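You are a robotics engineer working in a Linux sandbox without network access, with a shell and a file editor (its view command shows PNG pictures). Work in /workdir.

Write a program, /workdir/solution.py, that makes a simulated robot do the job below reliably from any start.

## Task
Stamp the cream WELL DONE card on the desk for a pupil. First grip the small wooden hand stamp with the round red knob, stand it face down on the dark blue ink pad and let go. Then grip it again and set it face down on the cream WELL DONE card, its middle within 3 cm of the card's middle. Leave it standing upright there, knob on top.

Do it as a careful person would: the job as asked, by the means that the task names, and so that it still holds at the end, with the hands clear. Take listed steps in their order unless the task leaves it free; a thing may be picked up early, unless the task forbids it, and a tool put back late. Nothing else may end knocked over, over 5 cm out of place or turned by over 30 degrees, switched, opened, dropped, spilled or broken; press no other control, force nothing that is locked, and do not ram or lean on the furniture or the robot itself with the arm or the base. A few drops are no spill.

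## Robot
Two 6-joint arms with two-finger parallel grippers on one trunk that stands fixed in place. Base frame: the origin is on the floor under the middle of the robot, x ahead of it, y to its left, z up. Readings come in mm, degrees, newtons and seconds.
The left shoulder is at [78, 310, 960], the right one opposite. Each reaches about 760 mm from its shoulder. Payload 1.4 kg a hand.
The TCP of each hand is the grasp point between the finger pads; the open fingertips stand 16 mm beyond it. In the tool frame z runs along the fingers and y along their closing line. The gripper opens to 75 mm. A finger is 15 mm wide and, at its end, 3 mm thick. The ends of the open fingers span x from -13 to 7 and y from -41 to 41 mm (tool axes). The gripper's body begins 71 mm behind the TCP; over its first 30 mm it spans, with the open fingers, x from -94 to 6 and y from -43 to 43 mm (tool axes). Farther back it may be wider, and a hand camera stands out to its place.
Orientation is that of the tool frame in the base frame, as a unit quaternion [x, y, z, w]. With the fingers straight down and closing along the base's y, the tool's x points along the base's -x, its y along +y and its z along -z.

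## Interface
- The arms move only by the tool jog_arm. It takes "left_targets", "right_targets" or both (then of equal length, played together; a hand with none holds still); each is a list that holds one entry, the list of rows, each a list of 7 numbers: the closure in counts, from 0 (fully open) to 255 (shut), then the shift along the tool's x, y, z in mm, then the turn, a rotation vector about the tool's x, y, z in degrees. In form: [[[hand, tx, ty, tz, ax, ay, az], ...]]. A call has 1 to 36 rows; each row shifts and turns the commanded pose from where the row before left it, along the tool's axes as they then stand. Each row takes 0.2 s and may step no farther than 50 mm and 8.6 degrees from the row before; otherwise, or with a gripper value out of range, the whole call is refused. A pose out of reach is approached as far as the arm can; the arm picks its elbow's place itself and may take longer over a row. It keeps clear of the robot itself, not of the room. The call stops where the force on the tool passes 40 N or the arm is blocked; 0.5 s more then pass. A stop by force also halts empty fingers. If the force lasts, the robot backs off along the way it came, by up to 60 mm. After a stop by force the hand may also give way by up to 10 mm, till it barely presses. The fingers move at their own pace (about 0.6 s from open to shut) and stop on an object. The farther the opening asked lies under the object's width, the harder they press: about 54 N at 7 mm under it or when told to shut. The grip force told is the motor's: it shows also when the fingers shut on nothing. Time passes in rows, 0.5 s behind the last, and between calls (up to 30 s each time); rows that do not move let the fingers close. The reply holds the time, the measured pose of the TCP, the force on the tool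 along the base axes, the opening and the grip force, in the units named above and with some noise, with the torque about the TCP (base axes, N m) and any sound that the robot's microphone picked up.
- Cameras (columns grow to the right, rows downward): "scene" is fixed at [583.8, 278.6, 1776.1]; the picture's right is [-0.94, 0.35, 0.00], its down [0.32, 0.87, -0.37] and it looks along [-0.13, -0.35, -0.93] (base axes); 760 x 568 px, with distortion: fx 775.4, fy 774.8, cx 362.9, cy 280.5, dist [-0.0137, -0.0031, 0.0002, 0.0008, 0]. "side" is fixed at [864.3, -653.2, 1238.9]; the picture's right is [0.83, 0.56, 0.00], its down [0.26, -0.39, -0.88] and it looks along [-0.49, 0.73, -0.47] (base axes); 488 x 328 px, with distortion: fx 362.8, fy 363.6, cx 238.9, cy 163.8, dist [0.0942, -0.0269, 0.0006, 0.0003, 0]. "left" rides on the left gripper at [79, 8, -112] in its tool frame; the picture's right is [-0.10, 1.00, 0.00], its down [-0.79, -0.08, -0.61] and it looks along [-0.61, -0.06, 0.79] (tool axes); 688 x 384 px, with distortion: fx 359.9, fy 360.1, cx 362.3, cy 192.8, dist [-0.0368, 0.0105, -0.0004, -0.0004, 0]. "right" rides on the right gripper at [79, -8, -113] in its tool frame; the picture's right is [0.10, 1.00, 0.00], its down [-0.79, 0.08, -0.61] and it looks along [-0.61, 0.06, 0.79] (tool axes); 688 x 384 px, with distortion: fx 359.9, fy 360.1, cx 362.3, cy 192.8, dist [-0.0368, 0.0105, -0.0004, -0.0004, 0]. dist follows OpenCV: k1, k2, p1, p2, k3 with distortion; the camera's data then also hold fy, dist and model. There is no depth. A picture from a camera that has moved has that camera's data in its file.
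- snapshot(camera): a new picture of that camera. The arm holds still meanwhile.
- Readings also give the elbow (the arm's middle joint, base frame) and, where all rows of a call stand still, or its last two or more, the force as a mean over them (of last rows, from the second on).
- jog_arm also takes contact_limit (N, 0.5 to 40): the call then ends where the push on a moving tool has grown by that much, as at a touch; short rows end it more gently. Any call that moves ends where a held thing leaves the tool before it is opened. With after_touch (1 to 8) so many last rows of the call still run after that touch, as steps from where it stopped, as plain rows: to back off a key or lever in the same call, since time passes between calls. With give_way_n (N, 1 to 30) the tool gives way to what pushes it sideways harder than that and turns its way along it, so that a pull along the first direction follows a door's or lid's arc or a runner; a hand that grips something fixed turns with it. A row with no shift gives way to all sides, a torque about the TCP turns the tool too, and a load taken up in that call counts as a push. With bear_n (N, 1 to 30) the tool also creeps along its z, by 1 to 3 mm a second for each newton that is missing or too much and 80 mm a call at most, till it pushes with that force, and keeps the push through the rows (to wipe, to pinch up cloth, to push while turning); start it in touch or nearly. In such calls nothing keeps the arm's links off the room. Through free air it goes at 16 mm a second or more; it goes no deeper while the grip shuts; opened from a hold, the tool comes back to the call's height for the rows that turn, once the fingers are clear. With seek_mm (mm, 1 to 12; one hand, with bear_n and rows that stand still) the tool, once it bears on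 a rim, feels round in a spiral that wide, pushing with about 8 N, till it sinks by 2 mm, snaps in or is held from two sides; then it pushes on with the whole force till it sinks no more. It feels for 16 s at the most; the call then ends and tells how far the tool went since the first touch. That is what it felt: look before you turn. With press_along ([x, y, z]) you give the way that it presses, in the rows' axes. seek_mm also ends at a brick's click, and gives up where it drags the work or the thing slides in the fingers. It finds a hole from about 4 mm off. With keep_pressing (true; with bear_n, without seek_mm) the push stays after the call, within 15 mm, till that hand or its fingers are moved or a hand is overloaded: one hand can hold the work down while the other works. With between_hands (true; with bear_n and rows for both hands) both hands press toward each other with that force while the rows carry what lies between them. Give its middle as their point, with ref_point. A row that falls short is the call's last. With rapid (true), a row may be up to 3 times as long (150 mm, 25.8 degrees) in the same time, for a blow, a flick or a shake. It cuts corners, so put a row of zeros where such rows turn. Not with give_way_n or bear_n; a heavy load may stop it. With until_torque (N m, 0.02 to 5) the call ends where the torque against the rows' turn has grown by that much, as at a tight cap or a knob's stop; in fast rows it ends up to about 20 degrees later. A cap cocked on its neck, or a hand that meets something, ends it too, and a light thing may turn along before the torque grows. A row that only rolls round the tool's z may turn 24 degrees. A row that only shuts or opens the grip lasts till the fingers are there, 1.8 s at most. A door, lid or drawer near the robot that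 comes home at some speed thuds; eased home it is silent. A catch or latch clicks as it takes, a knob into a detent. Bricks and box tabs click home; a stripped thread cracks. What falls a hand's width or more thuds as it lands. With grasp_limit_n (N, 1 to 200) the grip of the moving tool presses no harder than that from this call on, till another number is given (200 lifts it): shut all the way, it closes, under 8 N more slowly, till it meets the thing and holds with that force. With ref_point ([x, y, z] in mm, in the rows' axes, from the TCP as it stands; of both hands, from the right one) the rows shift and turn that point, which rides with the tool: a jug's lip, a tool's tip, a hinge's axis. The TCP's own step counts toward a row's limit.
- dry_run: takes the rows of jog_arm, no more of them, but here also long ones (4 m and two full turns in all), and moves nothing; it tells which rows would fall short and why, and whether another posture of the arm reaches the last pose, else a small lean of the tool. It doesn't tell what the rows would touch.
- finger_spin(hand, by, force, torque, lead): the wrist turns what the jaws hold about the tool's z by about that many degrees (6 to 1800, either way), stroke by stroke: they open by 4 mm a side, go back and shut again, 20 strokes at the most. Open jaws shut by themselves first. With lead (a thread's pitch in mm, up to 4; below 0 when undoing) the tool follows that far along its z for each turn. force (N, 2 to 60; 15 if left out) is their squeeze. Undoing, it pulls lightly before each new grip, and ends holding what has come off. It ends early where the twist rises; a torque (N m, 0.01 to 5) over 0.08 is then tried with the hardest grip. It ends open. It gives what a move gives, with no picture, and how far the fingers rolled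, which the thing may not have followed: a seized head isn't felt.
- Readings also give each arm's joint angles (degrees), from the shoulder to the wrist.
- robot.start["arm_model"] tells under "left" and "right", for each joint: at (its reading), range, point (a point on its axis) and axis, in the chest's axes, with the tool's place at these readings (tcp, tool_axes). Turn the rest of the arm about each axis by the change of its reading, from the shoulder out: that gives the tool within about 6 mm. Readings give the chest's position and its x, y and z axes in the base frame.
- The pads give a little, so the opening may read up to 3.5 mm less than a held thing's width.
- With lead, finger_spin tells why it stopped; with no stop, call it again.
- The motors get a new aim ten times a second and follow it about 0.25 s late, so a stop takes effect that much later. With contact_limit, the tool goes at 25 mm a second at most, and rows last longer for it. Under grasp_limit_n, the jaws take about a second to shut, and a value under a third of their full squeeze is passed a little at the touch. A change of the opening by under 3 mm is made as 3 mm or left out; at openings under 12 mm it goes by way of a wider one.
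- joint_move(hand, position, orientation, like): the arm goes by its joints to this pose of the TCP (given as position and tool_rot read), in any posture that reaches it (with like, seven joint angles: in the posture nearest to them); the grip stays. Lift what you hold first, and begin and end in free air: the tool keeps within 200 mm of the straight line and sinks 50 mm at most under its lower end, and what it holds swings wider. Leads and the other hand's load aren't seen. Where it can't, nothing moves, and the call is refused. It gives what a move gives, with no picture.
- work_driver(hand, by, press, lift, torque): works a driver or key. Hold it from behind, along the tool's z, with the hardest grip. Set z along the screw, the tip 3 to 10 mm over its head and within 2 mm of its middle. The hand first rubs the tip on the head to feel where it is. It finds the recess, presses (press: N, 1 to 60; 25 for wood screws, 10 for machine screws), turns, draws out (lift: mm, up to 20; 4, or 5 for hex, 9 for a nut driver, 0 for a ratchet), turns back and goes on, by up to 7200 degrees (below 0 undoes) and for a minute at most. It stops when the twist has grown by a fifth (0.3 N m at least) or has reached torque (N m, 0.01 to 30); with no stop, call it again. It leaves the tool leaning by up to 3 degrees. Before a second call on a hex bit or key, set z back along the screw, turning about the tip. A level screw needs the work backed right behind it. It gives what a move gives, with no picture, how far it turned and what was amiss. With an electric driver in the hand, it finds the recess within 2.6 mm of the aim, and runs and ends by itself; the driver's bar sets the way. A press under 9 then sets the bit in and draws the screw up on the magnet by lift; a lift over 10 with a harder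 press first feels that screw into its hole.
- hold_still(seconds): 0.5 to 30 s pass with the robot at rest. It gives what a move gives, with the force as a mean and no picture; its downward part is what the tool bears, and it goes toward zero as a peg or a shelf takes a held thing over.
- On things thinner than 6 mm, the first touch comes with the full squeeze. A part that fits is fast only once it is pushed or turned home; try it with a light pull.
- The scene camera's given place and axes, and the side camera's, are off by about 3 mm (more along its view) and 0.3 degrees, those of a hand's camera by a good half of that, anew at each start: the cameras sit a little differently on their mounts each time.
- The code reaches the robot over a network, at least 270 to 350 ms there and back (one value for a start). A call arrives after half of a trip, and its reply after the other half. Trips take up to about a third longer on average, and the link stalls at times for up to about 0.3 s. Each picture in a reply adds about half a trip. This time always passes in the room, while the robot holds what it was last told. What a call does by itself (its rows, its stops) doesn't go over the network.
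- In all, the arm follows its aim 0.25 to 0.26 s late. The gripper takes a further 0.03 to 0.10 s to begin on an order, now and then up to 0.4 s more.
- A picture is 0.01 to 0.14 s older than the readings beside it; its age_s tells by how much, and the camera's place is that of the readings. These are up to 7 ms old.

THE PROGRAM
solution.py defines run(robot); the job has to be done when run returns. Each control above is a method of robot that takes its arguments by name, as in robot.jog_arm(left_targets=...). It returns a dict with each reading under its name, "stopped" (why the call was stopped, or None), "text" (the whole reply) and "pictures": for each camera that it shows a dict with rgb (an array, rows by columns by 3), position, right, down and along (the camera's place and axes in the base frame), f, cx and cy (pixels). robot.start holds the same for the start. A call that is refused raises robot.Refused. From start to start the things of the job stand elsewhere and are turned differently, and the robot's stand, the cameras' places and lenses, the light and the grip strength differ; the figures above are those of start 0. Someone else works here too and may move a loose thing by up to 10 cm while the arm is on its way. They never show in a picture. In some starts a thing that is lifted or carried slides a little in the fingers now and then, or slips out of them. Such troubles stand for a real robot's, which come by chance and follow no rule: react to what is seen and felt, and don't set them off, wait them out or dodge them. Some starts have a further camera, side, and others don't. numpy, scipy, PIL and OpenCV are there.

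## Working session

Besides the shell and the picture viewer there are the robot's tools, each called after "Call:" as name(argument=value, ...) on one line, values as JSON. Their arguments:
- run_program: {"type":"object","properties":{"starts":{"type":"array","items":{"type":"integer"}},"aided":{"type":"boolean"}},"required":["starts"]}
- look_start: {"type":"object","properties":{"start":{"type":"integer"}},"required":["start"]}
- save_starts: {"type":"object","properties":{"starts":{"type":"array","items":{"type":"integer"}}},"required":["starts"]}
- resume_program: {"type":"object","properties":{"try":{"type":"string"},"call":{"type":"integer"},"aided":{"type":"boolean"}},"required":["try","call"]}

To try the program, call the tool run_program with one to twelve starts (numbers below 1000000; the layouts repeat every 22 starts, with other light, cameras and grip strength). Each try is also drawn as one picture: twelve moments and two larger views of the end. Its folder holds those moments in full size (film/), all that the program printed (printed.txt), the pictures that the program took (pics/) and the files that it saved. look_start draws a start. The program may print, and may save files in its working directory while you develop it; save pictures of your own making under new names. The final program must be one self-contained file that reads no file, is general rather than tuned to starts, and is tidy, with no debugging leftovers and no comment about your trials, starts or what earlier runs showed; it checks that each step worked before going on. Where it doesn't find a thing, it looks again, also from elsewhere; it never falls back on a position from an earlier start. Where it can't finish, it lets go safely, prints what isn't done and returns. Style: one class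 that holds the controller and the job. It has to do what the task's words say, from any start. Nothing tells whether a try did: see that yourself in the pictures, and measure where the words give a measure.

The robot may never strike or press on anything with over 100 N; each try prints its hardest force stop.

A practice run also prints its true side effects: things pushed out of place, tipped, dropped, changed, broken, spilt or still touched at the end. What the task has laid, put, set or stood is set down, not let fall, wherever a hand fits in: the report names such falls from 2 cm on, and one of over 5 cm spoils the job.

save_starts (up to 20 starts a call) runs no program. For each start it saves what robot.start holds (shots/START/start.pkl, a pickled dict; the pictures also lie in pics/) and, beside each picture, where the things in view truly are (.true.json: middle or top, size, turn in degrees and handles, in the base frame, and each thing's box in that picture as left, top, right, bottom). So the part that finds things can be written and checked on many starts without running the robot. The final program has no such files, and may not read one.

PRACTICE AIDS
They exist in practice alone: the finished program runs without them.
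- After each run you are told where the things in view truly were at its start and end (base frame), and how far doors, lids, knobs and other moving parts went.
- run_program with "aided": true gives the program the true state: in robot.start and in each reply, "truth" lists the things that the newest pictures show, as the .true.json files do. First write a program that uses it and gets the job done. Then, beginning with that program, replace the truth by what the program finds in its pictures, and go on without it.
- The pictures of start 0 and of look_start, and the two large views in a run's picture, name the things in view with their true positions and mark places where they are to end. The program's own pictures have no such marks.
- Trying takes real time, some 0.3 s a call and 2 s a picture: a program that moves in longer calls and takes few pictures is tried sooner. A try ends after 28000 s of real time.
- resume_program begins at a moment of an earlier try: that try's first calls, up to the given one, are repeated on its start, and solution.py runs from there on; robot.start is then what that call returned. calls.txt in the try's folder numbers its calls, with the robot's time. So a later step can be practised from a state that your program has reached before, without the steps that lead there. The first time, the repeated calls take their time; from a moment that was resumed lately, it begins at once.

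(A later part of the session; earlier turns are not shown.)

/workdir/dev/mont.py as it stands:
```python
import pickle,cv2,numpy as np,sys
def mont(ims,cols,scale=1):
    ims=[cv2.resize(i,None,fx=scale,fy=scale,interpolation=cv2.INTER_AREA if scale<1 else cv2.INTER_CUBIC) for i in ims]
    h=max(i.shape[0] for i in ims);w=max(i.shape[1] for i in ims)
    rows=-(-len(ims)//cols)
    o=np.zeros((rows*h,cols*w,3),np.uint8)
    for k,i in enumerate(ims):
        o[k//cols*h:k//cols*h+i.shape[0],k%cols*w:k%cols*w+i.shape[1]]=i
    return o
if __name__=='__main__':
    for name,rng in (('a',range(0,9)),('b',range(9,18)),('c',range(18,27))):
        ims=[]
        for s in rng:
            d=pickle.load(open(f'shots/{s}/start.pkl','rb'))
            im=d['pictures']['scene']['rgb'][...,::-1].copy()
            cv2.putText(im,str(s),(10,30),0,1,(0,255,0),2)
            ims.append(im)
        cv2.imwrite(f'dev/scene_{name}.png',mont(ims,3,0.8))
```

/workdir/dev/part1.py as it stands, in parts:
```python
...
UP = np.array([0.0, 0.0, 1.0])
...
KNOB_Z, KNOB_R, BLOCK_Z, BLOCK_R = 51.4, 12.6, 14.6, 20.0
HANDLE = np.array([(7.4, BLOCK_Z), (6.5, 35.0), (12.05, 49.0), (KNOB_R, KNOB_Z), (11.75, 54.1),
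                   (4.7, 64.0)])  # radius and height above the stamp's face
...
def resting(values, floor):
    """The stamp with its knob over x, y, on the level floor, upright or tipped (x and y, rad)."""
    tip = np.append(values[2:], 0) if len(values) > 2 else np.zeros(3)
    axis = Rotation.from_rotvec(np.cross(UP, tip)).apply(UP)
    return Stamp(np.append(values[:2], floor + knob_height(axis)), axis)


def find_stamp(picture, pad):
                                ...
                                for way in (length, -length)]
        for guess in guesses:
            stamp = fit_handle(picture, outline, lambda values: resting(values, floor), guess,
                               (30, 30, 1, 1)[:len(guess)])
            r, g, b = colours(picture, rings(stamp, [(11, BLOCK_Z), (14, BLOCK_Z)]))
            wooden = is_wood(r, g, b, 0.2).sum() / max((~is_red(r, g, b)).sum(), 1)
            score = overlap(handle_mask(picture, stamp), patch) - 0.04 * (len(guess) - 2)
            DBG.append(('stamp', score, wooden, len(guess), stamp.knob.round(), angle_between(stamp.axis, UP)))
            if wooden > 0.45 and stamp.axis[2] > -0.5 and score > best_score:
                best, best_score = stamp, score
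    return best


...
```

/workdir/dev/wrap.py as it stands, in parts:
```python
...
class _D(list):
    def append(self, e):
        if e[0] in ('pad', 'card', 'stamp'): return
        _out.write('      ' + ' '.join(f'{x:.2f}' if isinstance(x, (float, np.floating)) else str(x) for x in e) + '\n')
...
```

```bash
cd /workdir && python3 - <<'E'
import glob,pickle,numpy as np
names=set()
for f in sorted(glob.glob('runs/*/log.pkl')):
    T={}
    for i,(n,kw,r) in enumerate(pickle.load(open(f,'rb'))):
        for t in r.get('truth') or []:
            if 'centre' not in t: continue
            k=t['name'];names.add(k)
            if k in T and k!='marking stamp' and np.linalg.norm(np.array(t['centre'])-T[k])>12: print(f,i,k,T[k],t['centre'])
            T[k]=t['centre']
print(names)
E
```

```text
runs/003_start0/log.pkl 0 rechargeable battery [585.0, 244.0, 757.0] [585.0, 276.0, 757.0]
runs/003_start0/log.pkl 0 rechargeable battery [585.0, 276.0, 757.0] [585.0, 308.0, 757.0]
runs/003_start0/log.pkl 0 specimen slide [465.0, 490.0, 751.0] [515.0, 490.0, 751.0]
runs/003_start0/log.pkl 0 rechargeable battery [585.0, 308.0, 757.0] [585.0, 340.0, 757.0]
runs/003_start0/log.pkl 0 specimen slide [515.0, 490.0, 751.0] [565.0, 490.0, 751.0]
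runs/003_start0/log.pkl 0 recipe card in a pouch [480.0, 660.0, 751.0] [585.0, 660.0, 751.0]
runs/003_start0/log.pkl 1 rechargeable battery [585.0, 340.0, 757.0] [585.0, 244.0, 757.0]
runs/003_start0/log.pkl 1 specimen slide [565.0, 490.0, 751.0] [465.0, 490.0, 751.0]
runs/003_start0/log.pkl 1 rechargeable battery [585.0, 244.0, 757.0] [585.0, 276.0, 757.0]
runs/003_start0/log.pkl 1 rechargeable battery [585.0, 276.0, 757.0] [585.0, 308.0, 757.0]
runs/003_start0/log.pkl 1 specimen slide [465.0, 490.0, 751.0] [515.0, 490.0, 751.0]
runs/003_start0/log.pkl 1 rechargeable battery [585.0, 308.0, 757.0] [585.0, 340.0, 757.0]
runs/003_start0/log.pkl 1 specimen slide [515.0, 490.0, 751.0] [565.0, 490.0, 751.0]
runs/003_start0/log.pkl 1 recipe card in a pouch [585.0, 660.0, 751.0] [480.0, 660.0, 751.0]
runs/003_start0/log.pkl 1 recipe card in a pouch [480.0, 660.0, 751.0] [585.0, 660.0, 751.0]
runs/003_start0/log.pkl 2 rechargeable battery [585.0, 340.0, 757.0] [585.0, 244.0, 757.0]
runs/003_start0/log.pkl 2 specimen slide [565.0, 490.0, 751.0] [465.0, 490.0, 751.0]
runs/003_start0/log.pkl 2 rechargeable battery [585.0, 244.0, 757.0] [585.0, 276.0, 757.0]
runs/003_start0/log.pkl 2 rechargeable battery [585.0, 276.0, 757.0] [585.0, 308.0, 757.0]
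runs/003_start0/log.pkl 2 specimen slide [465.0, 490.0, 751.0] [515.0, 490.0, 751.0]
runs/003_start0/log.pkl 2 rechargeable battery [585.0, 308.0, 757.0] [585.0, 340.0, 757.0]
runs/003_start0/log.pkl 2 specimen slide [515.0, 490.0, 751.0] [565.0, 490.0, 751.0]
runs/003_start0/log.pkl 2 recipe card in a pouch [585.0, 660.0, 751.0] [480.0, 660.0, 751.0]
runs/003_start0/log.pkl 2 recipe card in a pouch [480.0, 660.0, 751.0] [585.0, 660.0, 751.0]
runs/003_start0/log.pkl 3 rechargeable battery [585.0, 340.0, 757.0] [585.0, 244.0, 757.0]
runs/003_start0/log.pkl 3 specimen slide [565.0, 490.0, 751.0] [465.0, 490.0, 751.0]
runs/003_start0/log.pkl 3 rechargeable battery [585.0, 244.0, 757.0] [585.0, 276.0, 757.0]
runs/003_start0/log.pkl 3 rechargeable battery [585.0, 276.0, 757.0] [585.0, 308.0, 757.0]
runs/003_start0/log.pkl 3 specimen slide [465.0, 490.0, 751.0] [515.0, 490.0, 751.0]
runs/003_start0/log.pkl 3 rechargeable battery [585.0, 308.0, 757.0] [585.0, 340.0, 757.0]
runs/003_start0/log.pkl 3 specimen slide [515.0, 490.0, 751.0] [565.0, 490.0, 751.0]
runs/003_start0/log.pkl 3 recipe card in a pouch [585.0, 660.0, 751.0] [480.0, 660.0, 751.0]
runs/003_start0/log.pkl 3 recipe card in a pouch [480.0, 660.0, 751.0] [585.0, 660.0, 751.0]
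runs/003_start0/log.pkl 4 rechargeable battery [585.0, 340.0, 757.0] [585.0, 244.0, 757.0]
runs/003_start0/log.pkl 4 specimen slide [565.0, 490.0, 751.0] [465.0, 490.0, 751.0]
runs/003_start0/log.pkl 4 rechargeable battery [585.0, 244.0, 757.0] [585.0, 276.0, 757.0]
runs/003_start0/log.pkl 4 rechargeable battery [585.0, 276.0, 757.0] [585.0, 308.0, 757.0]
runs/003_start0/log.pkl 4 specimen slide [465.0, 490.0, 751.0] [515.0, 490.0, 751.0]
runs/003_start0/log.pkl 4 rechargeable battery [585.0, 308.0, 757.0] [585.0, 340.0, 757.0]
runs/003_start0/log.pkl 4 specimen slide [515.0, 490.0, 751.0] [565.0, 490.0, 751.0]
runs/003_start0/log.pkl 4 recipe card in a pouch [585.0, 660.0, 751.0] [480.0, 660.0, 751.0]
runs/003_start0/log.pkl 4 recipe card in a pouch [480.0, 660.0, 751.0] [585.0, 660.0, 751.0]
runs/003_start0/log.pkl 5 rechargeable battery [585.0, 340.0, 757.0] [585.0, 244.0, 757.0]
runs/003_start0/log.pkl 5 rechargeable battery [585.0, 244.0, 757.0] [585.0, 276.0, 757.0]
runs/003_start0/log.pkl 5 rechargeable battery [585.0, 276.0, 757.0] [585.0, 308.0, 757.0]
runs/003_start0/log.pkl 5 specimen slide [565.0, 490.0, 751.0] [465.0, 490.0, 751.0]
runs/003_start0/log.pkl 5 rechargeable battery [585.0, 308.0, 757.0] [585.0, 340.0, 757.0]
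runs/003_start0/log.pkl 5 specimen slide [465.0, 490.0, 751.0] [515.0, 490.0, 751.0]
runs/003_start0/log.pkl 5 specimen slide [515.0, 490.0, 751.0] [565.0, 490.0, 751.0]
runs/003_start0/log.pkl 5 recipe card in a pouch [585.0, 660.0, 751.0] [480.0, 660.0, 751.0]
runs/003_start0/log.pkl 6 rechargeable battery [585.0, 340.0, 757.0] [585.0, 244.0, 757.0]
runs/003_start0/log.pkl 6 rechargeable battery [585.0, 244.0, 757.0] [585.0, 276.0, 757.0]
runs/003_start0/log.pkl 6 rechargeable battery [585.0, 276.0, 757.0] [585.0, 308.0, 757.0]
runs/003_start0/log.pkl 6 specimen slide [565.0, 490.0, 751.0] [465.0, 490.0, 751.0]
runs/003_start0/log.pkl 6 rechargeable battery [585.0, 308.0, 757.0] [585.0, 340.0, 757.0]
runs/003_start0/log.pkl 6 specimen slide [465.0, 490.0, 751.0] [515.0, 490.0, 751.0]
runs/003_start0/log.pkl 6 specimen slide [515.0, 490.0, 751.0] [565.0, 490.0, 751.0]
runs/003_start0/log.pkl 7 rechargeable battery [585.0, 340.0, 757.0] [585.0, 244.0, 757.0]
runs/003_start0/log.pkl 7 rechargeable battery [585.0, 244.0, 757.0] [585.0, 276.0, 757.0]
runs/003_start0/log.pkl 7 rechargeable battery [585.0, 276.0, 757.0] [585.0, 308.0, 757.0]
runs/003_start0/log.pkl 7 specimen slide [565.0, 490.0, 751.0] [465.0, 490.0, 751.0]
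runs/003_start0/log.pkl 7 rechargeable battery [585.0, 308.0, 757.0] [585.0, 340.0, 757.0]
runs/003_start0/log.pkl 7 specimen slide [465.0, 490.0, 751.0] [515.0, 490.0, 751.0]
runs/003_start0/log.pkl 7 specimen slide [515.0, 490.0, 751.0] [565.0, 490.0, 751.0]
runs/003_start0/log.pkl 8 rechargeable battery [585.0, 340.0, 757.0] [585.0, 244.0, 757.0]
runs/003_start0/log.pkl 8 rechargeable battery [585.0, 244.0, 757.0] [585.0, 276.0, 757.0]
runs/003_start0/log.pkl 8 rechargeable battery [585.0, 276.0, 757.0] [585.0, 308.0, 757.0]
runs/003_start0/log.pkl 8 specimen slide [565.0, 490.0, 751.0] [465.0, 490.0, 751.0]
runs/003_start0/log.pkl 8 rechargeable battery [585.0, 308.0, 757.0] [585.0, 340.0, 757.0]
runs/003_start0/log.pkl 8 specimen slide [465.0, 490.0, 751.0] [515.0, 490.0, 751.0]
runs/003_start0/log.pkl 8 specimen slide [515.0, 490.0, 751.0] [565.0, 490.0, 751.0]
runs/003_start0/log.pkl 9 rechargeable battery [585.0, 340.0, 757.0] [585.0, 244.0, 757.0]
runs/003_start0/log.pkl 9 rechargeable battery [585.0, 244.0, 757.0] [585.0, 276.0, 757.0]
runs/003_start0/log.pkl 9 rechargeable battery [585.0, 276.0, 757.0] [585.0, 308.0, 757.0]
runs/003_start0/log.pkl 9 specimen slide [565.0, 490.0, 751.0] [465.0, 490.0, 751.0]
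runs/003_start0/log.pkl 9 rechargeable battery [585.0, 308.0, 757.0] [585.0, 340.0, 757.0]
runs/003_start0/log.pkl 9 specimen slide [465.0, 490.0, 751.0] [515.0, 490.0, 751.0]
runs/003_start0/log.pkl 9 specimen slide [515.0, 490.0, 751.0] [565.0, 490.0, 751.0]
runs/003_start0/log.pkl 10 rechargeable battery [585.0, 340.0, 757.0] [585.0, 244.0, 757.0]
runs/003_start0/log.pkl 10 rechargeable battery [585.0, 244.0, 757.0] [585.0, 276.0, 757.0]
runs/003_start0/log.pkl 10 rechargeable battery [585.0, 276.0, 757.0] [585.0, 308.0, 757.0]
runs/003_start0/log.pkl 10 specimen slide [565.0, 490.0, 751.0] [465.0, 490.0, 751.0]
runs/003_start0/log.pkl 10 rechargeable battery [585.0, 308.0, 757.0] [585.0, 340.0, 757.0]
runs/003_start0/log.pkl 10 specimen slide [465.0, 490.0, 751.0] [515.0, 490.0, 751.0]
runs/003_start0/log.pkl 10 specimen slide [515.0, 490.0, 751.0] [565.0, 490.0, 751.0]
runs/003_start0/log.pkl 11 rechargeable battery [585.0, 340.0, 757.0] [585.0, 244.0, 757.0]
runs/003_start0/log.pkl 11 rechargeable battery [585.0, 244.0, 757.0] [585.0, 276.0, 757.0]
runs/003_start0/log.pkl 11 rechargeable battery [585.0, 276.0, 757.0] [585.0, 308.0, 757.0]
runs/003_start0/log.pkl 11 specimen slide [565.0, 490.0, 751.0] [465.0, 490.0, 751.0]
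runs/003_start0/log.pkl 11 rechargeable battery [585.0, 308.0, 757.0] [585.0, 340.0, 757.0]
runs/003_start0/log.pkl 11 specimen slide [465.0, 490.0, 751.0] [515.0, 490.0, 751.0]
runs/003_start0/log.pkl 11 specimen slide [515.0, 490.0, 751.0] [565.0, 490.0, 751.0]
runs/003_start0/log.pkl 12 rechargeable battery [585.0, 340.0, 757.0] [585.0, 244.0, 757.0]
runs/003_start0/log.pkl 12 rechargeable battery [585.0, 244.0, 757.0] [585.0, 276.0, 757.0]
runs/003_start0/log.pkl 12 rechargeable battery [585.0, 276.0, 757.0] [585.0, 308.0, 757.0]
runs/003_start0/log.pkl 12 specimen slide [565.0, 490.0, 751.0] [465.0, 490.0, 751.0]
runs/003_start0/log.pkl 12 rechargeable battery [585.0, 308.0, 757.0] [585.0, 340.0, 757.0]
runs/003_start0/log.pkl 12 specimen slide [465.0, 490.0, 751.0] [515.0, 490.0, 751.0]
runs/003_start0/log.pkl 12 specimen slide [515.0, 490.0, 751.0] [565.0, 490.0, 751.0]
runs/003_start0/log.pkl 13 rechargeable battery [585.0, 340.0, 757.0] [585.0, 244.0, 757.0]
runs/003_start0/log.pkl 13 rechargeable battery [585.0, 244.0, 757.0] [585.0, 276.0, 757.0]
runs/003_start0/log.pkl 13 rechargeable battery [585.0, 276.0, 757.0] [585.0, 308.0, 757.0]
runs/003_start0/log.pkl 13 specimen slide [565.0, 490.0, 751.0] [465.0, 490.0, 751.0]
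runs/003_start0/log.pkl 13 rechargeable battery [585.0, 308.0, 757.0] [585.0, 340.0, 757.0]
runs/003_start0/log.pkl 13 specimen slide [465.0, 490.0, 751.0] [515.0, 490.0, 751.0]
runs/003_start0/log.pkl 13 specimen slide [515.0, 490.0, 751.0] [565.0, 490.0, 751.0]
runs/003_start0/log.pkl 14 rechargeable battery [585.0, 340.0, 757.0] [585.0, 244.0, 757.0]
runs/003_start0/log.pkl 14 rechargeable battery [585.0, 244.0, 757.0] [585.0, 276.0, 757.0]
runs/003_start0/log.pkl 14 rechargeable battery [585.0, 276.0, 757.0] [585.0, 308.0, 757.0]
runs/003_start0/log.pkl 14 specimen slide [565.0, 490.0, 751.0] [465.0, 490.0, 751.0]
runs/003_start0/log.pkl 14 rechargeable battery [585.0, 308.0, 757.0] [585.0, 340.0, 757.0]
runs/003_start0/log.pkl 14 specimen slide [465.0, 490.0, 751.0] [515.0, 490.0, 751.0]
runs/003_start0/log.pkl 14 specimen slide [515.0, 490.0, 751.0] [565.0, 490.0, 751.0]
runs/003_start0/log.pkl 15 rechargeable battery [585.0, 340.0, 757.0] [585.0, 244.0, 757.0]
runs/003_start0/log.pkl 15 rechargeable battery [585.0, 244.0, 757.0] [585.0, 276.0, 757.0]
runs/003_start0/log.pkl 15 rechargeable battery [585.0, 276.0, 757.0] [585.0, 308.0, 757.0]
runs/003_start0/log.pkl 15 specimen slide [565.0, 490.0, 751.0] [465.0, 490.0, 751.0]
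runs/003_start0/log.pkl 15 rechargeable battery [585.0, 308.0, 757.0] [585.0, 340.0, 757.0]
runs/003_start0/log.pkl 15 specimen slide [465.0, 490.0, 751.0] [515.0, 490.0, 751.0]
runs/003_start0/log.pkl 15 specimen slide [515.0, 490.0, 751.0] [565.0, 490.0, 751.0]
runs/003_start0/log.pkl 16 rechargeable battery [585.0, 340.0, 757.0] [585.0, 244.0, 757.0]
runs/003_start0/log.pkl 16 rechargeable battery [585.0, 244.0, 757.0] [585.0, 276.0, 757.0]
runs/003_start0/log.pkl 16 rechargeable battery [585.0, 276.0, 757.0] [585.0, 308.0, 757.0]
runs/003_start0/log.pkl 16 specimen slide [565.0, 490.0, 751.0] [465.0, 490.0, 751.0]
runs/003_start0/log.pkl 16 rechargeable battery [585.0, 308.0, 757.0] [585.0, 340.0, 757.0]
runs/003_start0/log.pkl 16 specimen slide [465.0, 490.0, 751.0] [515.0, 490.0, 751.0]
runs/003_start0/log.pkl 16 specimen slide [515.0, 490.0, 751.0] [565.0, 490.0, 751.0]
runs/003_start0/log.pkl 17 rechargeable battery [585.0, 340.0, 757.0] [585.0, 244.0, 757.0]
runs/003_start0/log.pkl 17 rechargeable battery [585.0, 244.0, 757.0] [585.0, 276.0, 757.0]
runs/003_start0/log.pkl 17 rechargeable battery [585.0, 276.0, 757.0] [585.0, 308.0, 757.0]
runs/003_start0/log.pkl 17 specimen slide [565.0, 490.0, 751.0] [465.0, 490.0, 751.0]
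runs/003_start0/log.pkl 17 rechargeable battery [585.0, 308.0, 757.0] [585.0, 340.0, 757.0]
runs/003_start0/log.pkl 17 specimen slide [465.0, 490.0, 751.0] [515.0, 490.0, 751.0]
runs/003_start0/log.pkl 17 specimen slide [515.0, 490.0, 751.0] [565.0, 490.0, 751.0]
runs/003_start0/log.pkl 18 rechargeable battery [585.0, 340.0, 757.0] [585.0, 244.0, 757.0]
runs/003_start0/log.pkl 18 rechargeable battery [585.0, 244.0, 757.0] [585.0, 276.0, 757.0]
runs/003_start0/log.pkl 18 rechargeable battery [585.0, 276.0, 757.0] [585.0, 308.0, 757.0]
runs/003_start0/log.pkl 18 rechargeable battery [585.0, 308.0, 757.0] [585.0, 340.0, 757.0]
runs/003_start0/log.pkl 18 specimen slide [565.0, 490.0, 751.0] [465.0, 490.0, 751.0]
runs/003_start0/log.pkl 18 specimen slide [465.0, 490.0, 751.0] [515.0, 490.0, 751.0]
runs/003_start0/log.pkl 18 specimen slide [515.0, 490.0, 751.0] [565.0, 490.0, 751.0]
runs/003_start0/log.pkl 19 rechargeable battery [585.0, 340.0, 757.0] [585.0, 244.0, 757.0]
runs/003_start0/log.pkl 19 rechargeable battery [585.0, 244.0, 757.0] [585.0, 276.0, 757.0]
runs/003_start0/log.pkl 19 rechargeable battery [585.0, 276.0, 757.0] [585.0, 308.0, 757.0]
runs/003_start0/log.pkl 19 rechargeable battery [585.0, 308.0, 757.0] [585.0, 340.0, 757.0]
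runs/003_start0/log.pkl 19 specimen slide [565.0, 490.0, 751.0] [465.0, 490.0, 751.0]
runs/003_start0/log.pkl 19 specimen slide [465.0, 490.0, 751.0] [515.0, 490.0, 751.0]
runs/003_start0/log.pkl 19 specimen slide [515.0, 490.0, 751.0] [565.0, 490.0, 751.0]
runs/003_start0/log.pkl 20 rechargeable battery [585.0, 340.0, 757.0] [585.0, 244.0, 757.0]
runs/003_start0/log.pkl 20 rechargeable battery [585.0, 244.0, 757.0] [585.0, 276.0, 757.0]
runs/003_start0/log.pkl 20 rechargeable battery [585.0, 276.0, 757.0] [585.0, 308.0, 757.0]
runs/003_start0/log.pkl 20 rechargeable battery [585.0, 308.0, 757.0] [585.0, 340.0, 757.0]
runs/003_start0/log.pkl 20 specimen slide [565.0, 490.0, 751.0] [465.0, 490.0, 751.0]
runs/003_start0/log.pkl 20 specimen slide [465.0, 490.0, 751.0] [515.0, 490.0, 751.0]
runs/003_start0/log.pkl 20 specimen slide [515.0, 490.0, 751.0] [565.0, 490.0, 751.0]
runs/003_start0/log.pkl 21 rechargeable battery [585.0, 340.0, 757.0] [585.0, 244.0, 757.0]
runs/003_start0/log.pkl 21 rechargeable battery [585.0, 244.0, 757.0] [585.0, 276.0, 757.0]
runs/003_start0/log.pkl 21 rechargeable battery [585.0, 276.0, 757.0] [585.0, 308.0, 757.0]
runs/003_start0/log.pkl 21 rechargeable battery [585.0, 308.0, 757.0] [585.0, 340.0, 757.0]
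runs/003_start0/log.pkl 21 specimen slide [565.0, 490.0, 751.0] [465.0, 490.0, 751.0]
runs/003_start0/log.pkl 21 specimen slide [465.0, 490.0, 751.0] [515.0, 490.0, 751.0]
runs/003_start0/log.pkl 21 specimen slide [515.0, 490.0, 751.0] [565.0, 490.0, 751.0]
runs/003_start0/log.pkl 22 rechargeable battery [585.0, 340.0, 757.0] [585.0, 244.0, 757.0]
runs/003_start0/log.pkl 22 rechargeable battery [585.0, 244.0, 757.0] [585.0, 276.0, 757.0]
runs/003_start0/log.pkl 22 rechargeable battery [585.0, 276.0, 757.0] [585.0, 308.0, 757.0]
runs/003_start0/log.pkl 22 rechargeable battery [585.0, 308.0, 757.0] [585.0, 340.0, 757.0]
runs/003_start0/log.pkl 22 specimen slide [565.0, 490.0, 751.0] [465.0, 490.0, 751.0]
runs/003_start0/log.pkl 22 specimen slide [465.0, 490.0, 751.0] [515.0, 490.0, 751.0]
runs/003_start0/log.pkl 22 specimen slide [515.0, 490.0, 751.0] [565.0, 490.0, 751.0]
< truncated lines 170-12539 >
..., 757.0]
runs/014_start28/log.pkl 16 rechargeable battery [485.0, 276.0, 757.0] [485.0, 308.0, 757.0]
runs/014_start28/log.pkl 17 rechargeable battery [485.0, 308.0, 757.0] [485.0, 244.0, 757.0]
runs/014_start28/log.pkl 17 rechargeable battery [485.0, 244.0, 757.0] [485.0, 276.0, 757.0]
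runs/014_start28/log.pkl 17 rechargeable battery [485.0, 276.0, 757.0] [485.0, 308.0, 757.0]
runs/014_start28/log.pkl 18 rechargeable battery [485.0, 308.0, 757.0] [485.0, 244.0, 757.0]
runs/014_start28/log.pkl 18 rechargeable battery [485.0, 244.0, 757.0] [485.0, 276.0, 757.0]
runs/014_start28/log.pkl 18 rechargeable battery [485.0, 276.0, 757.0] [485.0, 308.0, 757.0]
runs/014_start28/log.pkl 18 rechargeable battery [485.0, 308.0, 757.0] [485.0, 340.0, 757.0]
runs/014_start28/log.pkl 19 rechargeable battery [485.0, 340.0, 757.0] [485.0, 244.0, 757.0]
runs/014_start28/log.pkl 19 rechargeable battery [485.0, 244.0, 757.0] [485.0, 276.0, 757.0]
runs/014_start28/log.pkl 20 rechargeable battery [485.0, 276.0, 757.0] [485.0, 244.0, 757.0]
runs/014_start28/log.pkl 20 rechargeable battery [485.0, 244.0, 757.0] [485.0, 276.0, 757.0]
runs/014_start28/log.pkl 21 rechargeable battery [485.0, 276.0, 757.0] [485.0, 244.0, 757.0]
runs/014_start28/log.pkl 21 rechargeable battery [485.0, 244.0, 757.0] [485.0, 276.0, 757.0]
runs/014_start28/log.pkl 22 rechargeable battery [485.0, 276.0, 757.0] [485.0, 244.0, 757.0]
runs/014_start28/log.pkl 22 rechargeable battery [485.0, 244.0, 757.0] [485.0, 276.0, 757.0]
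runs/014_start28/log.pkl 23 rechargeable battery [485.0, 276.0, 757.0] [485.0, 244.0, 757.0]
runs/014_start28/log.pkl 23 rechargeable battery [485.0, 244.0, 757.0] [485.0, 276.0, 757.0]
runs/014_start28/log.pkl 24 rechargeable battery [485.0, 276.0, 757.0] [485.0, 244.0, 757.0]
runs/014_start28/log.pkl 24 rechargeable battery [485.0, 244.0, 757.0] [485.0, 276.0, 757.0]
runs/014_start28/log.pkl 25 rechargeable battery [485.0, 276.0, 757.0] [485.0, 244.0, 757.0]
runs/014_start28/log.pkl 25 rechargeable battery [485.0, 244.0, 757.0] [485.0, 276.0, 757.0]
runs/014_start28/log.pkl 25 rechargeable battery [485.0, 276.0, 757.0] [485.0, 308.0, 757.0]
runs/014_start28/log.pkl 26 specimen slide [465.0, 490.0, 751.0] [365.0, 490.0, 751.0]
runs/014_start28/log.pkl 26 rechargeable battery [485.0, 308.0, 757.0] [485.0, 340.0, 757.0]
runs/014_start28/log.pkl 26 rechargeable battery [485.0, 340.0, 757.0] [485.0, 308.0, 757.0]
runs/014_start28/log.pkl 26 rechargeable battery [485.0, 308.0, 757.0] [485.0, 276.0, 757.0]
runs/014_start28/log.pkl 26 specimen slide [365.0, 490.0, 751.0] [415.0, 490.0, 751.0]
runs/014_start28/log.pkl 26 rechargeable battery [485.0, 276.0, 757.0] [485.0, 244.0, 757.0]
runs/014_start28/log.pkl 26 specimen slide [415.0, 490.0, 751.0] [465.0, 490.0, 751.0]
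runs/014_start28/log.pkl 27 rechargeable battery [485.0, 244.0, 757.0] [485.0, 340.0, 757.0]
runs/014_start28/log.pkl 27 rechargeable battery [485.0, 340.0, 757.0] [485.0, 308.0, 757.0]
runs/014_start28/log.pkl 27 rechargeable battery [485.0, 308.0, 757.0] [485.0, 276.0, 757.0]
runs/014_start28/log.pkl 27 rechargeable battery [485.0, 276.0, 757.0] [485.0, 244.0, 757.0]
runs/014_start28/log.pkl 27 recipe card in a pouch [485.0, 660.0, 751.0] [380.0, 660.0, 751.0]
runs/014_start28/log.pkl 28 rechargeable battery [485.0, 244.0, 757.0] [485.0, 340.0, 757.0]
runs/014_start28/log.pkl 28 rechargeable battery [485.0, 340.0, 757.0] [485.0, 308.0, 757.0]
runs/014_start28/log.pkl 28 rechargeable battery [485.0, 308.0, 757.0] [485.0, 276.0, 757.0]
runs/014_start28/log.pkl 28 rechargeable battery [485.0, 276.0, 757.0] [485.0, 244.0, 757.0]
runs/014_start28/log.pkl 29 rechargeable battery [485.0, 244.0, 757.0] [485.0, 340.0, 757.0]
runs/014_start28/log.pkl 29 rechargeable battery [485.0, 340.0, 757.0] [485.0, 308.0, 757.0]
runs/014_start28/log.pkl 29 rechargeable battery [485.0, 308.0, 757.0] [485.0, 276.0, 757.0]
runs/014_start28/log.pkl 29 rechargeable battery [485.0, 276.0, 757.0] [485.0, 244.0, 757.0]
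runs/014_start28/log.pkl 30 rechargeable battery [485.0, 244.0, 757.0] [485.0, 340.0, 757.0]
runs/014_start28/log.pkl 30 rechargeable battery [485.0, 340.0, 757.0] [485.0, 308.0, 757.0]
runs/014_start28/log.pkl 30 rechargeable battery [485.0, 308.0, 757.0] [485.0, 276.0, 757.0]
runs/014_start28/log.pkl 30 rechargeable battery [485.0, 276.0, 757.0] [485.0, 244.0, 757.0]
runs/014_start28/log.pkl 31 rechargeable battery [485.0, 244.0, 757.0] [485.0, 340.0, 757.0]
runs/014_start28/log.pkl 31 rechargeable battery [485.0, 340.0, 757.0] [485.0, 308.0, 757.0]
runs/014_start28/log.pkl 31 rechargeable battery [485.0, 308.0, 757.0] [485.0, 276.0, 757.0]
runs/014_start28/log.pkl 31 rechargeable battery [485.0, 276.0, 757.0] [485.0, 244.0, 757.0]
runs/014_start28/log.pkl 32 rechargeable battery [485.0, 244.0, 757.0] [485.0, 340.0, 757.0]
runs/014_start28/log.pkl 32 rechargeable battery [485.0, 340.0, 757.0] [485.0, 308.0, 757.0]
runs/014_start28/log.pkl 32 rechargeable battery [485.0, 308.0, 757.0] [485.0, 276.0, 757.0]
runs/014_start28/log.pkl 32 rechargeable battery [485.0, 276.0, 757.0] [485.0, 244.0, 757.0]
runs/014_start28/log.pkl 33 rechargeable battery [485.0, 244.0, 757.0] [485.0, 340.0, 757.0]
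runs/014_start28/log.pkl 33 rechargeable battery [485.0, 340.0, 757.0] [485.0, 308.0, 757.0]
runs/014_start28/log.pkl 33 rechargeable battery [485.0, 308.0, 757.0] [485.0, 276.0, 757.0]
runs/014_start28/log.pkl 33 rechargeable battery [485.0, 276.0, 757.0] [485.0, 244.0, 757.0]
runs/014_start28/log.pkl 34 rechargeable battery [485.0, 244.0, 757.0] [485.0, 340.0, 757.0]
runs/014_start28/log.pkl 34 rechargeable battery [485.0, 340.0, 757.0] [485.0, 308.0, 757.0]
runs/014_start28/log.pkl 34 rechargeable battery [485.0, 308.0, 757.0] [485.0, 276.0, 757.0]
runs/014_start28/log.pkl 34 rechargeable battery [485.0, 276.0, 757.0] [485.0, 244.0, 757.0]
runs/014_start28/log.pkl 35 rechargeable battery [485.0, 244.0, 757.0] [485.0, 340.0, 757.0]
runs/014_start28/log.pkl 35 rechargeable battery [485.0, 340.0, 757.0] [485.0, 308.0, 757.0]
runs/014_start28/log.pkl 35 rechargeable battery [485.0, 308.0, 757.0] [485.0, 276.0, 757.0]
runs/014_start28/log.pkl 35 rechargeable battery [485.0, 276.0, 757.0] [485.0, 244.0, 757.0]
runs/014_start28/log.pkl 36 rechargeable battery [485.0, 244.0, 757.0] [485.0, 340.0, 757.0]
runs/014_start28/log.pkl 36 rechargeable battery [485.0, 340.0, 757.0] [485.0, 308.0, 757.0]
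runs/014_start28/log.pkl 36 rechargeable battery [485.0, 308.0, 757.0] [485.0, 276.0, 757.0]
runs/014_start28/log.pkl 36 rechargeable battery [485.0, 276.0, 757.0] [485.0, 244.0, 757.0]
runs/014_start28/log.pkl 37 rechargeable battery [485.0, 244.0, 757.0] [485.0, 340.0, 757.0]
runs/014_start28/log.pkl 37 rechargeable battery [485.0, 340.0, 757.0] [485.0, 308.0, 757.0]
runs/014_start28/log.pkl 37 rechargeable battery [485.0, 308.0, 757.0] [485.0, 276.0, 757.0]
runs/014_start28/log.pkl 37 rechargeable battery [485.0, 276.0, 757.0] [485.0, 244.0, 757.0]
runs/014_start28/log.pkl 38 rechargeable battery [485.0, 244.0, 757.0] [485.0, 340.0, 757.0]
runs/014_start28/log.pkl 38 rechargeable battery [485.0, 340.0, 757.0] [485.0, 308.0, 757.0]
runs/014_start28/log.pkl 38 rechargeable battery [485.0, 308.0, 757.0] [485.0, 276.0, 757.0]
runs/014_start28/log.pkl 38 rechargeable battery [485.0, 276.0, 757.0] [485.0, 244.0, 757.0]
runs/014_start28/log.pkl 39 rechargeable battery [485.0, 244.0, 757.0] [485.0, 340.0, 757.0]
runs/014_start28/log.pkl 39 rechargeable battery [485.0, 340.0, 757.0] [485.0, 308.0, 757.0]
runs/014_start28/log.pkl 39 rechargeable battery [485.0, 308.0, 757.0] [485.0, 276.0, 757.0]
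runs/014_start28/log.pkl 39 rechargeable battery [485.0, 276.0, 757.0] [485.0, 244.0, 757.0]
runs/014_start28/log.pkl 40 rechargeable battery [485.0, 244.0, 757.0] [485.0, 340.0, 757.0]
runs/014_start28/log.pkl 40 rechargeable battery [485.0, 340.0, 757.0] [485.0, 308.0, 757.0]
runs/014_start28/log.pkl 40 rechargeable battery [485.0, 308.0, 757.0] [485.0, 276.0, 757.0]
runs/014_start28/log.pkl 40 rechargeable battery [485.0, 276.0, 757.0] [485.0, 244.0, 757.0]
runs/014_start28/log.pkl 41 rechargeable battery [485.0, 244.0, 757.0] [485.0, 340.0, 757.0]
runs/014_start28/log.pkl 41 rechargeable battery [485.0, 340.0, 757.0] [485.0, 308.0, 757.0]
runs/014_start28/log.pkl 41 rechargeable battery [485.0, 308.0, 757.0] [485.0, 276.0, 757.0]
runs/014_start28/log.pkl 41 rechargeable battery [485.0, 276.0, 757.0] [485.0, 244.0, 757.0]
runs/014_start28/log.pkl 42 rechargeable battery [485.0, 244.0, 757.0] [485.0, 340.0, 757.0]
runs/014_start28/log.pkl 42 rechargeable battery [485.0, 340.0, 757.0] [485.0, 308.0, 757.0]
runs/014_start28/log.pkl 42 rechargeable battery [485.0, 308.0, 757.0] [485.0, 276.0, 757.0]
runs/014_start28/log.pkl 43 rechargeable battery [485.0, 276.0, 757.0] [485.0, 244.0, 757.0]
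runs/014_start28/log.pkl 43 specimen slide [465.0, 490.0, 751.0] [365.0, 490.0, 751.0]
runs/014_start28/log.pkl 43 rechargeable battery [485.0, 244.0, 757.0] [485.0, 340.0, 757.0]
runs/014_start28/log.pkl 43 rechargeable battery [485.0, 340.0, 757.0] [485.0, 308.0, 757.0]
runs/014_start28/log.pkl 43 rechargeable battery [485.0, 308.0, 757.0] [485.0, 276.0, 757.0]
runs/014_start28/log.pkl 43 specimen slide [365.0, 490.0, 751.0] [415.0, 490.0, 751.0]
runs/014_start28/log.pkl 43 specimen slide [415.0, 490.0, 751.0] [465.0, 490.0, 751.0]
runs/014_start28/log.pkl 44 rechargeable battery [485.0, 276.0, 757.0] [485.0, 244.0, 757.0]
runs/014_start28/log.pkl 44 specimen slide [465.0, 490.0, 751.0] [365.0, 490.0, 751.0]
runs/014_start28/log.pkl 44 rechargeable battery [485.0, 244.0, 757.0] [485.0, 340.0, 757.0]
runs/014_start28/log.pkl 44 rechargeable battery [485.0, 340.0, 757.0] [485.0, 308.0, 757.0]
runs/014_start28/log.pkl 44 rechargeable battery [485.0, 308.0, 757.0] [485.0, 276.0, 757.0]
runs/014_start28/log.pkl 44 specimen slide [365.0, 490.0, 751.0] [415.0, 490.0, 751.0]
runs/014_start28/log.pkl 44 specimen slide [415.0, 490.0, 751.0] [465.0, 490.0, 751.0]
runs/014_start28/log.pkl 45 rechargeable battery [485.0, 276.0, 757.0] [485.0, 244.0, 757.0]
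runs/014_start28/log.pkl 45 specimen slide [465.0, 490.0, 751.0] [365.0, 490.0, 751.0]
runs/014_start28/log.pkl 45 rechargeable battery [485.0, 244.0, 757.0] [485.0, 276.0, 757.0]
runs/014_start28/log.pkl 45 rechargeable battery [485.0, 276.0, 757.0] [485.0, 340.0, 757.0]
runs/014_start28/log.pkl 45 rechargeable battery [485.0, 340.0, 757.0] [485.0, 308.0, 757.0]
runs/014_start28/log.pkl 45 specimen slide [365.0, 490.0, 751.0] [415.0, 490.0, 751.0]
runs/014_start28/log.pkl 45 specimen slide [415.0, 490.0, 751.0] [465.0, 490.0, 751.0]
runs/014_start28/log.pkl 46 rechargeable battery [485.0, 308.0, 757.0] [485.0, 244.0, 757.0]
runs/014_start28/log.pkl 46 specimen slide [465.0, 490.0, 751.0] [365.0, 490.0, 751.0]
runs/014_start28/log.pkl 46 rechargeable battery [485.0, 244.0, 757.0] [485.0, 276.0, 757.0]
runs/014_start28/log.pkl 46 rechargeable battery [485.0, 276.0, 757.0] [485.0, 340.0, 757.0]
runs/014_start28/log.pkl 46 rechargeable battery [485.0, 340.0, 757.0] [485.0, 308.0, 757.0]
runs/014_start28/log.pkl 46 specimen slide [365.0, 490.0, 751.0] [415.0, 490.0, 751.0]
runs/014_start28/log.pkl 46 specimen slide [415.0, 490.0, 751.0] [465.0, 490.0, 751.0]
runs/014_start28/log.pkl 47 rechargeable battery [485.0, 308.0, 757.0] [485.0, 244.0, 757.0]
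runs/014_start28/log.pkl 47 specimen slide [465.0, 490.0, 751.0] [365.0, 490.0, 751.0]
runs/014_start28/log.pkl 47 rechargeable battery [485.0, 244.0, 757.0] [485.0, 276.0, 757.0]
runs/014_start28/log.pkl 47 rechargeable battery [485.0, 276.0, 757.0] [485.0, 340.0, 757.0]
runs/014_start28/log.pkl 47 rechargeable battery [485.0, 340.0, 757.0] [485.0, 308.0, 757.0]
runs/014_start28/log.pkl 47 specimen slide [365.0, 490.0, 751.0] [415.0, 490.0, 751.0]
runs/014_start28/log.pkl 47 specimen slide [415.0, 490.0, 751.0] [465.0, 490.0, 751.0]
runs/014_start28/log.pkl 48 rechargeable battery [485.0, 308.0, 757.0] [485.0, 244.0, 757.0]
runs/014_start28/log.pkl 48 specimen slide [465.0, 490.0, 751.0] [365.0, 490.0, 751.0]
runs/014_start28/log.pkl 48 rechargeable battery [485.0, 244.0, 757.0] [485.0, 276.0, 757.0]
runs/014_start28/log.pkl 48 rechargeable battery [485.0, 276.0, 757.0] [485.0, 340.0, 757.0]
runs/014_start28/log.pkl 48 rechargeable battery [485.0, 340.0, 757.0] [485.0, 308.0, 757.0]
runs/014_start28/log.pkl 48 specimen slide [365.0, 490.0, 751.0] [415.0, 490.0, 751.0]
runs/014_start28/log.pkl 48 specimen slide [415.0, 490.0, 751.0] [465.0, 490.0, 751.0]
runs/014_start28/log.pkl 49 specimen slide [465.0, 490.0, 751.0] [365.0, 490.0, 751.0]
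runs/014_start28/log.pkl 49 rechargeable battery [485.0, 308.0, 757.0] [485.0, 340.0, 757.0]
runs/014_start28/log.pkl 49 rechargeable battery [485.0, 340.0, 757.0] [485.0, 308.0, 757.0]
runs/014_start28/log.pkl 49 rechargeable battery [485.0, 308.0, 757.0] [485.0, 276.0, 757.0]
runs/014_start28/log.pkl 49 specimen slide [365.0, 490.0, 751.0] [415.0, 490.0, 751.0]
runs/014_start28/log.pkl 49 rechargeable battery [485.0, 276.0, 757.0] [485.0, 244.0, 757.0]
runs/014_start28/log.pkl 49 specimen slide [415.0, 490.0, 751.0] [465.0, 490.0, 751.0]
runs/014_start28/log.pkl 50 specimen slide [465.0, 490.0, 751.0] [365.0, 490.0, 751.0]
runs/014_start28/log.pkl 50 rechargeable battery [485.0, 244.0, 757.0] [485.0, 340.0, 757.0]
runs/014_start28/log.pkl 50 rechargeable battery [485.0, 340.0, 757.0] [485.0, 308.0, 757.0]
runs/014_start28/log.pkl 50 rechargeable battery [485.0, 308.0, 757.0] [485.0, 276.0, 757.0]
runs/014_start28/log.pkl 50 specimen slide [365.0, 490.0, 751.0] [415.0, 490.0, 751.0]
runs/014_start28/log.pkl 50 rechargeable battery [485.0, 276.0, 757.0] [485.0, 244.0, 757.0]
runs/014_start28/log.pkl 50 specimen slide [415.0, 490.0, 751.0] [465.0, 490.0, 751.0]
runs/014_start28/log.pkl 51 specimen slide [465.0, 490.0, 751.0] [365.0, 490.0, 751.0]
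runs/014_start28/log.pkl 51 rechargeable battery [485.0, 244.0, 757.0] [485.0, 340.0, 757.0]
runs/014_start28/log.pkl 51 rechargeable battery [485.0, 340.0, 757.0] [485.0, 308.0, 757.0]
runs/014_start28/log.pkl 51 rechargeable battery [485.0, 308.0, 757.0] [485.0, 276.0, 757.0]
runs/014_start28/log.pkl 51 specimen slide [365.0, 490.0, 751.0] [415.0, 490.0, 751.0]
runs/014_start28/log.pkl 51 rechargeable battery [485.0, 276.0, 757.0] [485.0, 244.0, 757.0]
runs/014_start28/log.pkl 51 specimen slide [415.0, 490.0, 751.0] [465.0, 490.0, 751.0]
{'second charger spring contact', 'rock drawer', 'microscope lamp switch', 'globe ball', 'blank sheet of paper', 'microscope stage', 'specimen slide', 'marking stamp', 'ink pad', 'stack of spare paper', 'award card', 'teaching clock hour hand', 'microscope', 'rechargeable battery', 'globe', 'battery charger cord', 'battery charger', 'recipe card in a pouch', 'teaching clock minute hand', 'first charger spring contact', 'battery charger plug', 'teaching clock', 'flash card drawer'}
```

```bash
cd /workdir && python3 - <<'E' | head -20
import glob,pickle,numpy as np,collections
for f in sorted(glob.glob('runs/*/log.pkl')):
    P=collections.defaultdict(list);N=collections.Counter()
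    for i,(n,kw,r) in enumerate(pickle.load(open(f,'rb'))):
        c=collections.Counter()
        for t in r.get('truth') or []:
            if 'centre' not in t or t['name']=='marking stamp': continue
            k=t['name'];c[k]+=1
            if all(np.linalg.norm(np.array(t['centre'])-p)>14 for p in P[k]): P[k].append(t['centre'])
        N|=c
    for k in P:
        if len(P[k])>N[k]: print(f.split('/')[1],k,P[k][:5])
print('checked')
E
```

```text
003_start0 award card [[646.0, -21.0, 751.0], [662.0, -36.0, 751.0]]
013_start18 recipe card in a pouch [[535.0, 610.0, 751.0], [430.0, 610.0, 751.0]]
checked
```

```bash
cd /workdir && python3 - <<'E' | head -30
import glob,re
for f in sorted(glob.glob('runs/01[34]*/trace.txt')):
    out=f.split('/')[1]+':';z=None
    for l in open(f):
        m=re.search(r' T\[[^,]*,[^,]*, ([\d.]+)\]',l)
        if m: z=float(m[1])
        m=re.match(r'\s+track \[([^]]*)\]',l)
        if m: e=float(m[1].split()[2])
        if re.match(r'\s+down',l): out+=f' {e:.1f}@{z:.0f}'
        if re.match(r'\s+plan',l): out+=' |'
    print(out)
E
```

```text
013_start14: | | | | | | | | | |
013_start16: | 1.4@794 3.5@794 4.4@794 | 3.7@784 3.9@784
013_start18: | | 2.5@794 3.6@794 | 6.8@784
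013_start21: | 8.8@794 | 4.1@794 3.3@794 | 4.6@783 3.9@784
014_start15: | 3.0@783 3.6@783 | 1.3@794 3.4@794 3.9@794 | 4.8@784 3.6@783
014_start17: | | 10.7@794 | 7.6@785
014_start19: | 7.1@794 | 4.8@784 3.8@784
014_start22: | 3.9@794 3.9@794 | 12.5@784
014_start23: | 10.0@794 | 5.0@783 3.6@783
014_start24: | -0.3@796 2.6@795 3.7@795 | 3.9@784 4.0@784
014_start25: | 3.4@798 2.8@797 | 0.3@784 3.5@784 4.1@784
014_start26: | 0.9@794 3.8@794 3.6@794 | 4.7@784 3.7@784
014_start27: | -0.8@802 -0.2@798 1.4@796 4.2@796 | 4.1@784 3.7@784
014_start28: | 7.8@794 | 5.4@784 3.7@784
```

```bash
cd /workdir && cat dev/ly.py dev/c2.py; OMP_NUM_THREADS=1 python3 - <<'E' | head -20
import glob,pickle
for f in sorted(glob.glob('runs/*/log.pkl')):
    seen=set()
    for i,(n,kw,r) in enumerate(pickle.load(open(f,'rb'))):
        for t in r.get('truth') or []:
            if t['name']=='marking stamp' and t['tilt']>12 and n=='snapshot':
                k=(kw['camera'],tuple(round(c/6) for c in t['centre']))
                if k not in seen and kw['camera'] in('scene','side'): seen.add(k);print(f.split('/')[1],i,kw['camera'],t['centre'],t['tilt'],t['yaw'])
E
```

```text
import pickle,sys,time
DBG=[]
exec(open('/workdir/dev/part1.py').read()+open('/workdir/dev/part2.py').read())
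from multiprocessing import Pool
st=pickle.load(open('/workdir/shots/0/start.pkl','rb'));arms=[build_arm(h,st) for h in('right','left')]
def one(p):
    o=[];t=time.time()
    for yaw in range(0,360,30):
        s=resting(np.append(p,1.65*level(yaw)[:2]),750.);r='--'
        for tilt,(arm,place) in product((8,20,None),zip(arms,(np.array([490.,-60,750]),np.array([490.,80,750])))):
            if plan_lying(arm,s,place,tilt): r=f'{arm.name[0]}{tilt or "T"}'+'s'*bool(DBG[-1][3])+'r'*bool(DBG[-1][4]);break
        o.append(r.ljust(5))
    return f'{p} {s.knob[2]-750:.0f} '+' '.join(o)+f' {(time.time()-t)/12:.1f}s'
print('\n'.join(Pool(2).map(one,[(420,-50),(480,-200),(520,0),(560,-150),(600,0),(620,-200),(650,-100),(600,150)])))
import pickle,sys
DBG=[]
exec(open('/workdir/dev/part1.py').read())
from mont import mont
np.set_printoptions(suppress=True,precision=0)
ims=[]
for a in sys.argv[1:]:
    run,i=a.split(':');log=pickle.load(open(f'/workdir/runs/{run}/log.pkl','rb'));n,kw,r=log[int(i)];c=r['pictures'][kw['camera']]
    T={x['name']:x for e in log[:int(i)+1] for x in e[2].get('truth') or []}
    p=project(c,np.array(T['marking stamp']['centre']));W=70 if kw['camera'] in('scene','side') else 210
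    DBG.clear()
    if W==70:
        s=find_stamp(c,find_pad(c));print(a,[(round(e[1],2),round(e[2],2),e[3],round(e[5])) for e in DBG if e[0]=='stamp'])
    im=cv2.getRectSubPix(c['rgb'],(W,W),tuple(map(float,p.round())));m=cv2.getRectSubPix(red_mask(c,W>70)*255,(2*W,2*W),tuple(map(float,2*p.round())))
    ims+=[cv2.resize(im[...,::-1],(280,280),interpolation=cv2.INTER_NEAREST),cv2.resize(cv2.cvtColor(m,cv2.COLOR_GRAY2BGR),(280,280))]
cv2.imwrite('m.png',mont(ims,4,1))
012_start20 15 scene [483.0, 154.0, 764.0] 95 178.0
013_start14 19 scene [569.0, 138.0, 764.0] 95 -118.0
```

```bash
cd /workdir/dev && cp part1.py part1_v2.py && cp part2.py part2_v2.py && python3 - <<'E'
s=open('part1.py').read()
s=s.replace('''    axis = Rotation.from_rotvec(np.cross(UP, tip)).apply(UP)
''','''    tip /= max(np.linalg.norm(tip) / np.radians(LYING_TILT), 1)
    axis = Rotation.from_rotvec(np.cross(UP, tip)).apply(UP)
''')
s=s.replace('''HANDLE = np.array(''','''LYING_TILT = 95.0  # of a stamp that has fallen over
HANDLE = np.array(''')
s=s.replace('wooden > 0.45 and stamp.axis[2] > -0.5 and','wooden > 0.45 and')
open('part1.py','w').write(s)
E
python3 c2.py 012_start20:15 013_start14:19 013_start14:3 014_start24:31
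```

```text
012_start20:15 [(np.float64(0.53), np.float64(0.93), 2, 0), (np.float64(0.65), np.float64(1.0), 4, 88), (np.float64(0.82), np.float64(1.0), 4, 95)]
013_start14:19 [(np.float64(0.34), np.float64(0.95), 2, 0), (np.float64(0.73), np.float64(0.95), 4, 84), (np.float64(0.74), np.float64(1.0), 4, 76), (np.float64(0.8), np.float64(0.89), 2, 0), (np.float64(0.53), np.float64(1.0), 4, 95), (np.float64(0.51), np.float64(0.97), 4, 93)]
013_start14:3 [(np.float64(0.94), np.float64(0.97), 2, 0), (np.float64(0.51), np.float64(1.0), 4, 88), (np.float64(0.51), np.float64(1.0), 4, 68)]
014_start24:31 [(np.float64(0.85), np.float64(0.97), 2, 0), (np.float64(0.48), np.float64(1.0), 4, 72), (np.float64(0.5), np.float64(0.35), 4, 83)]
```

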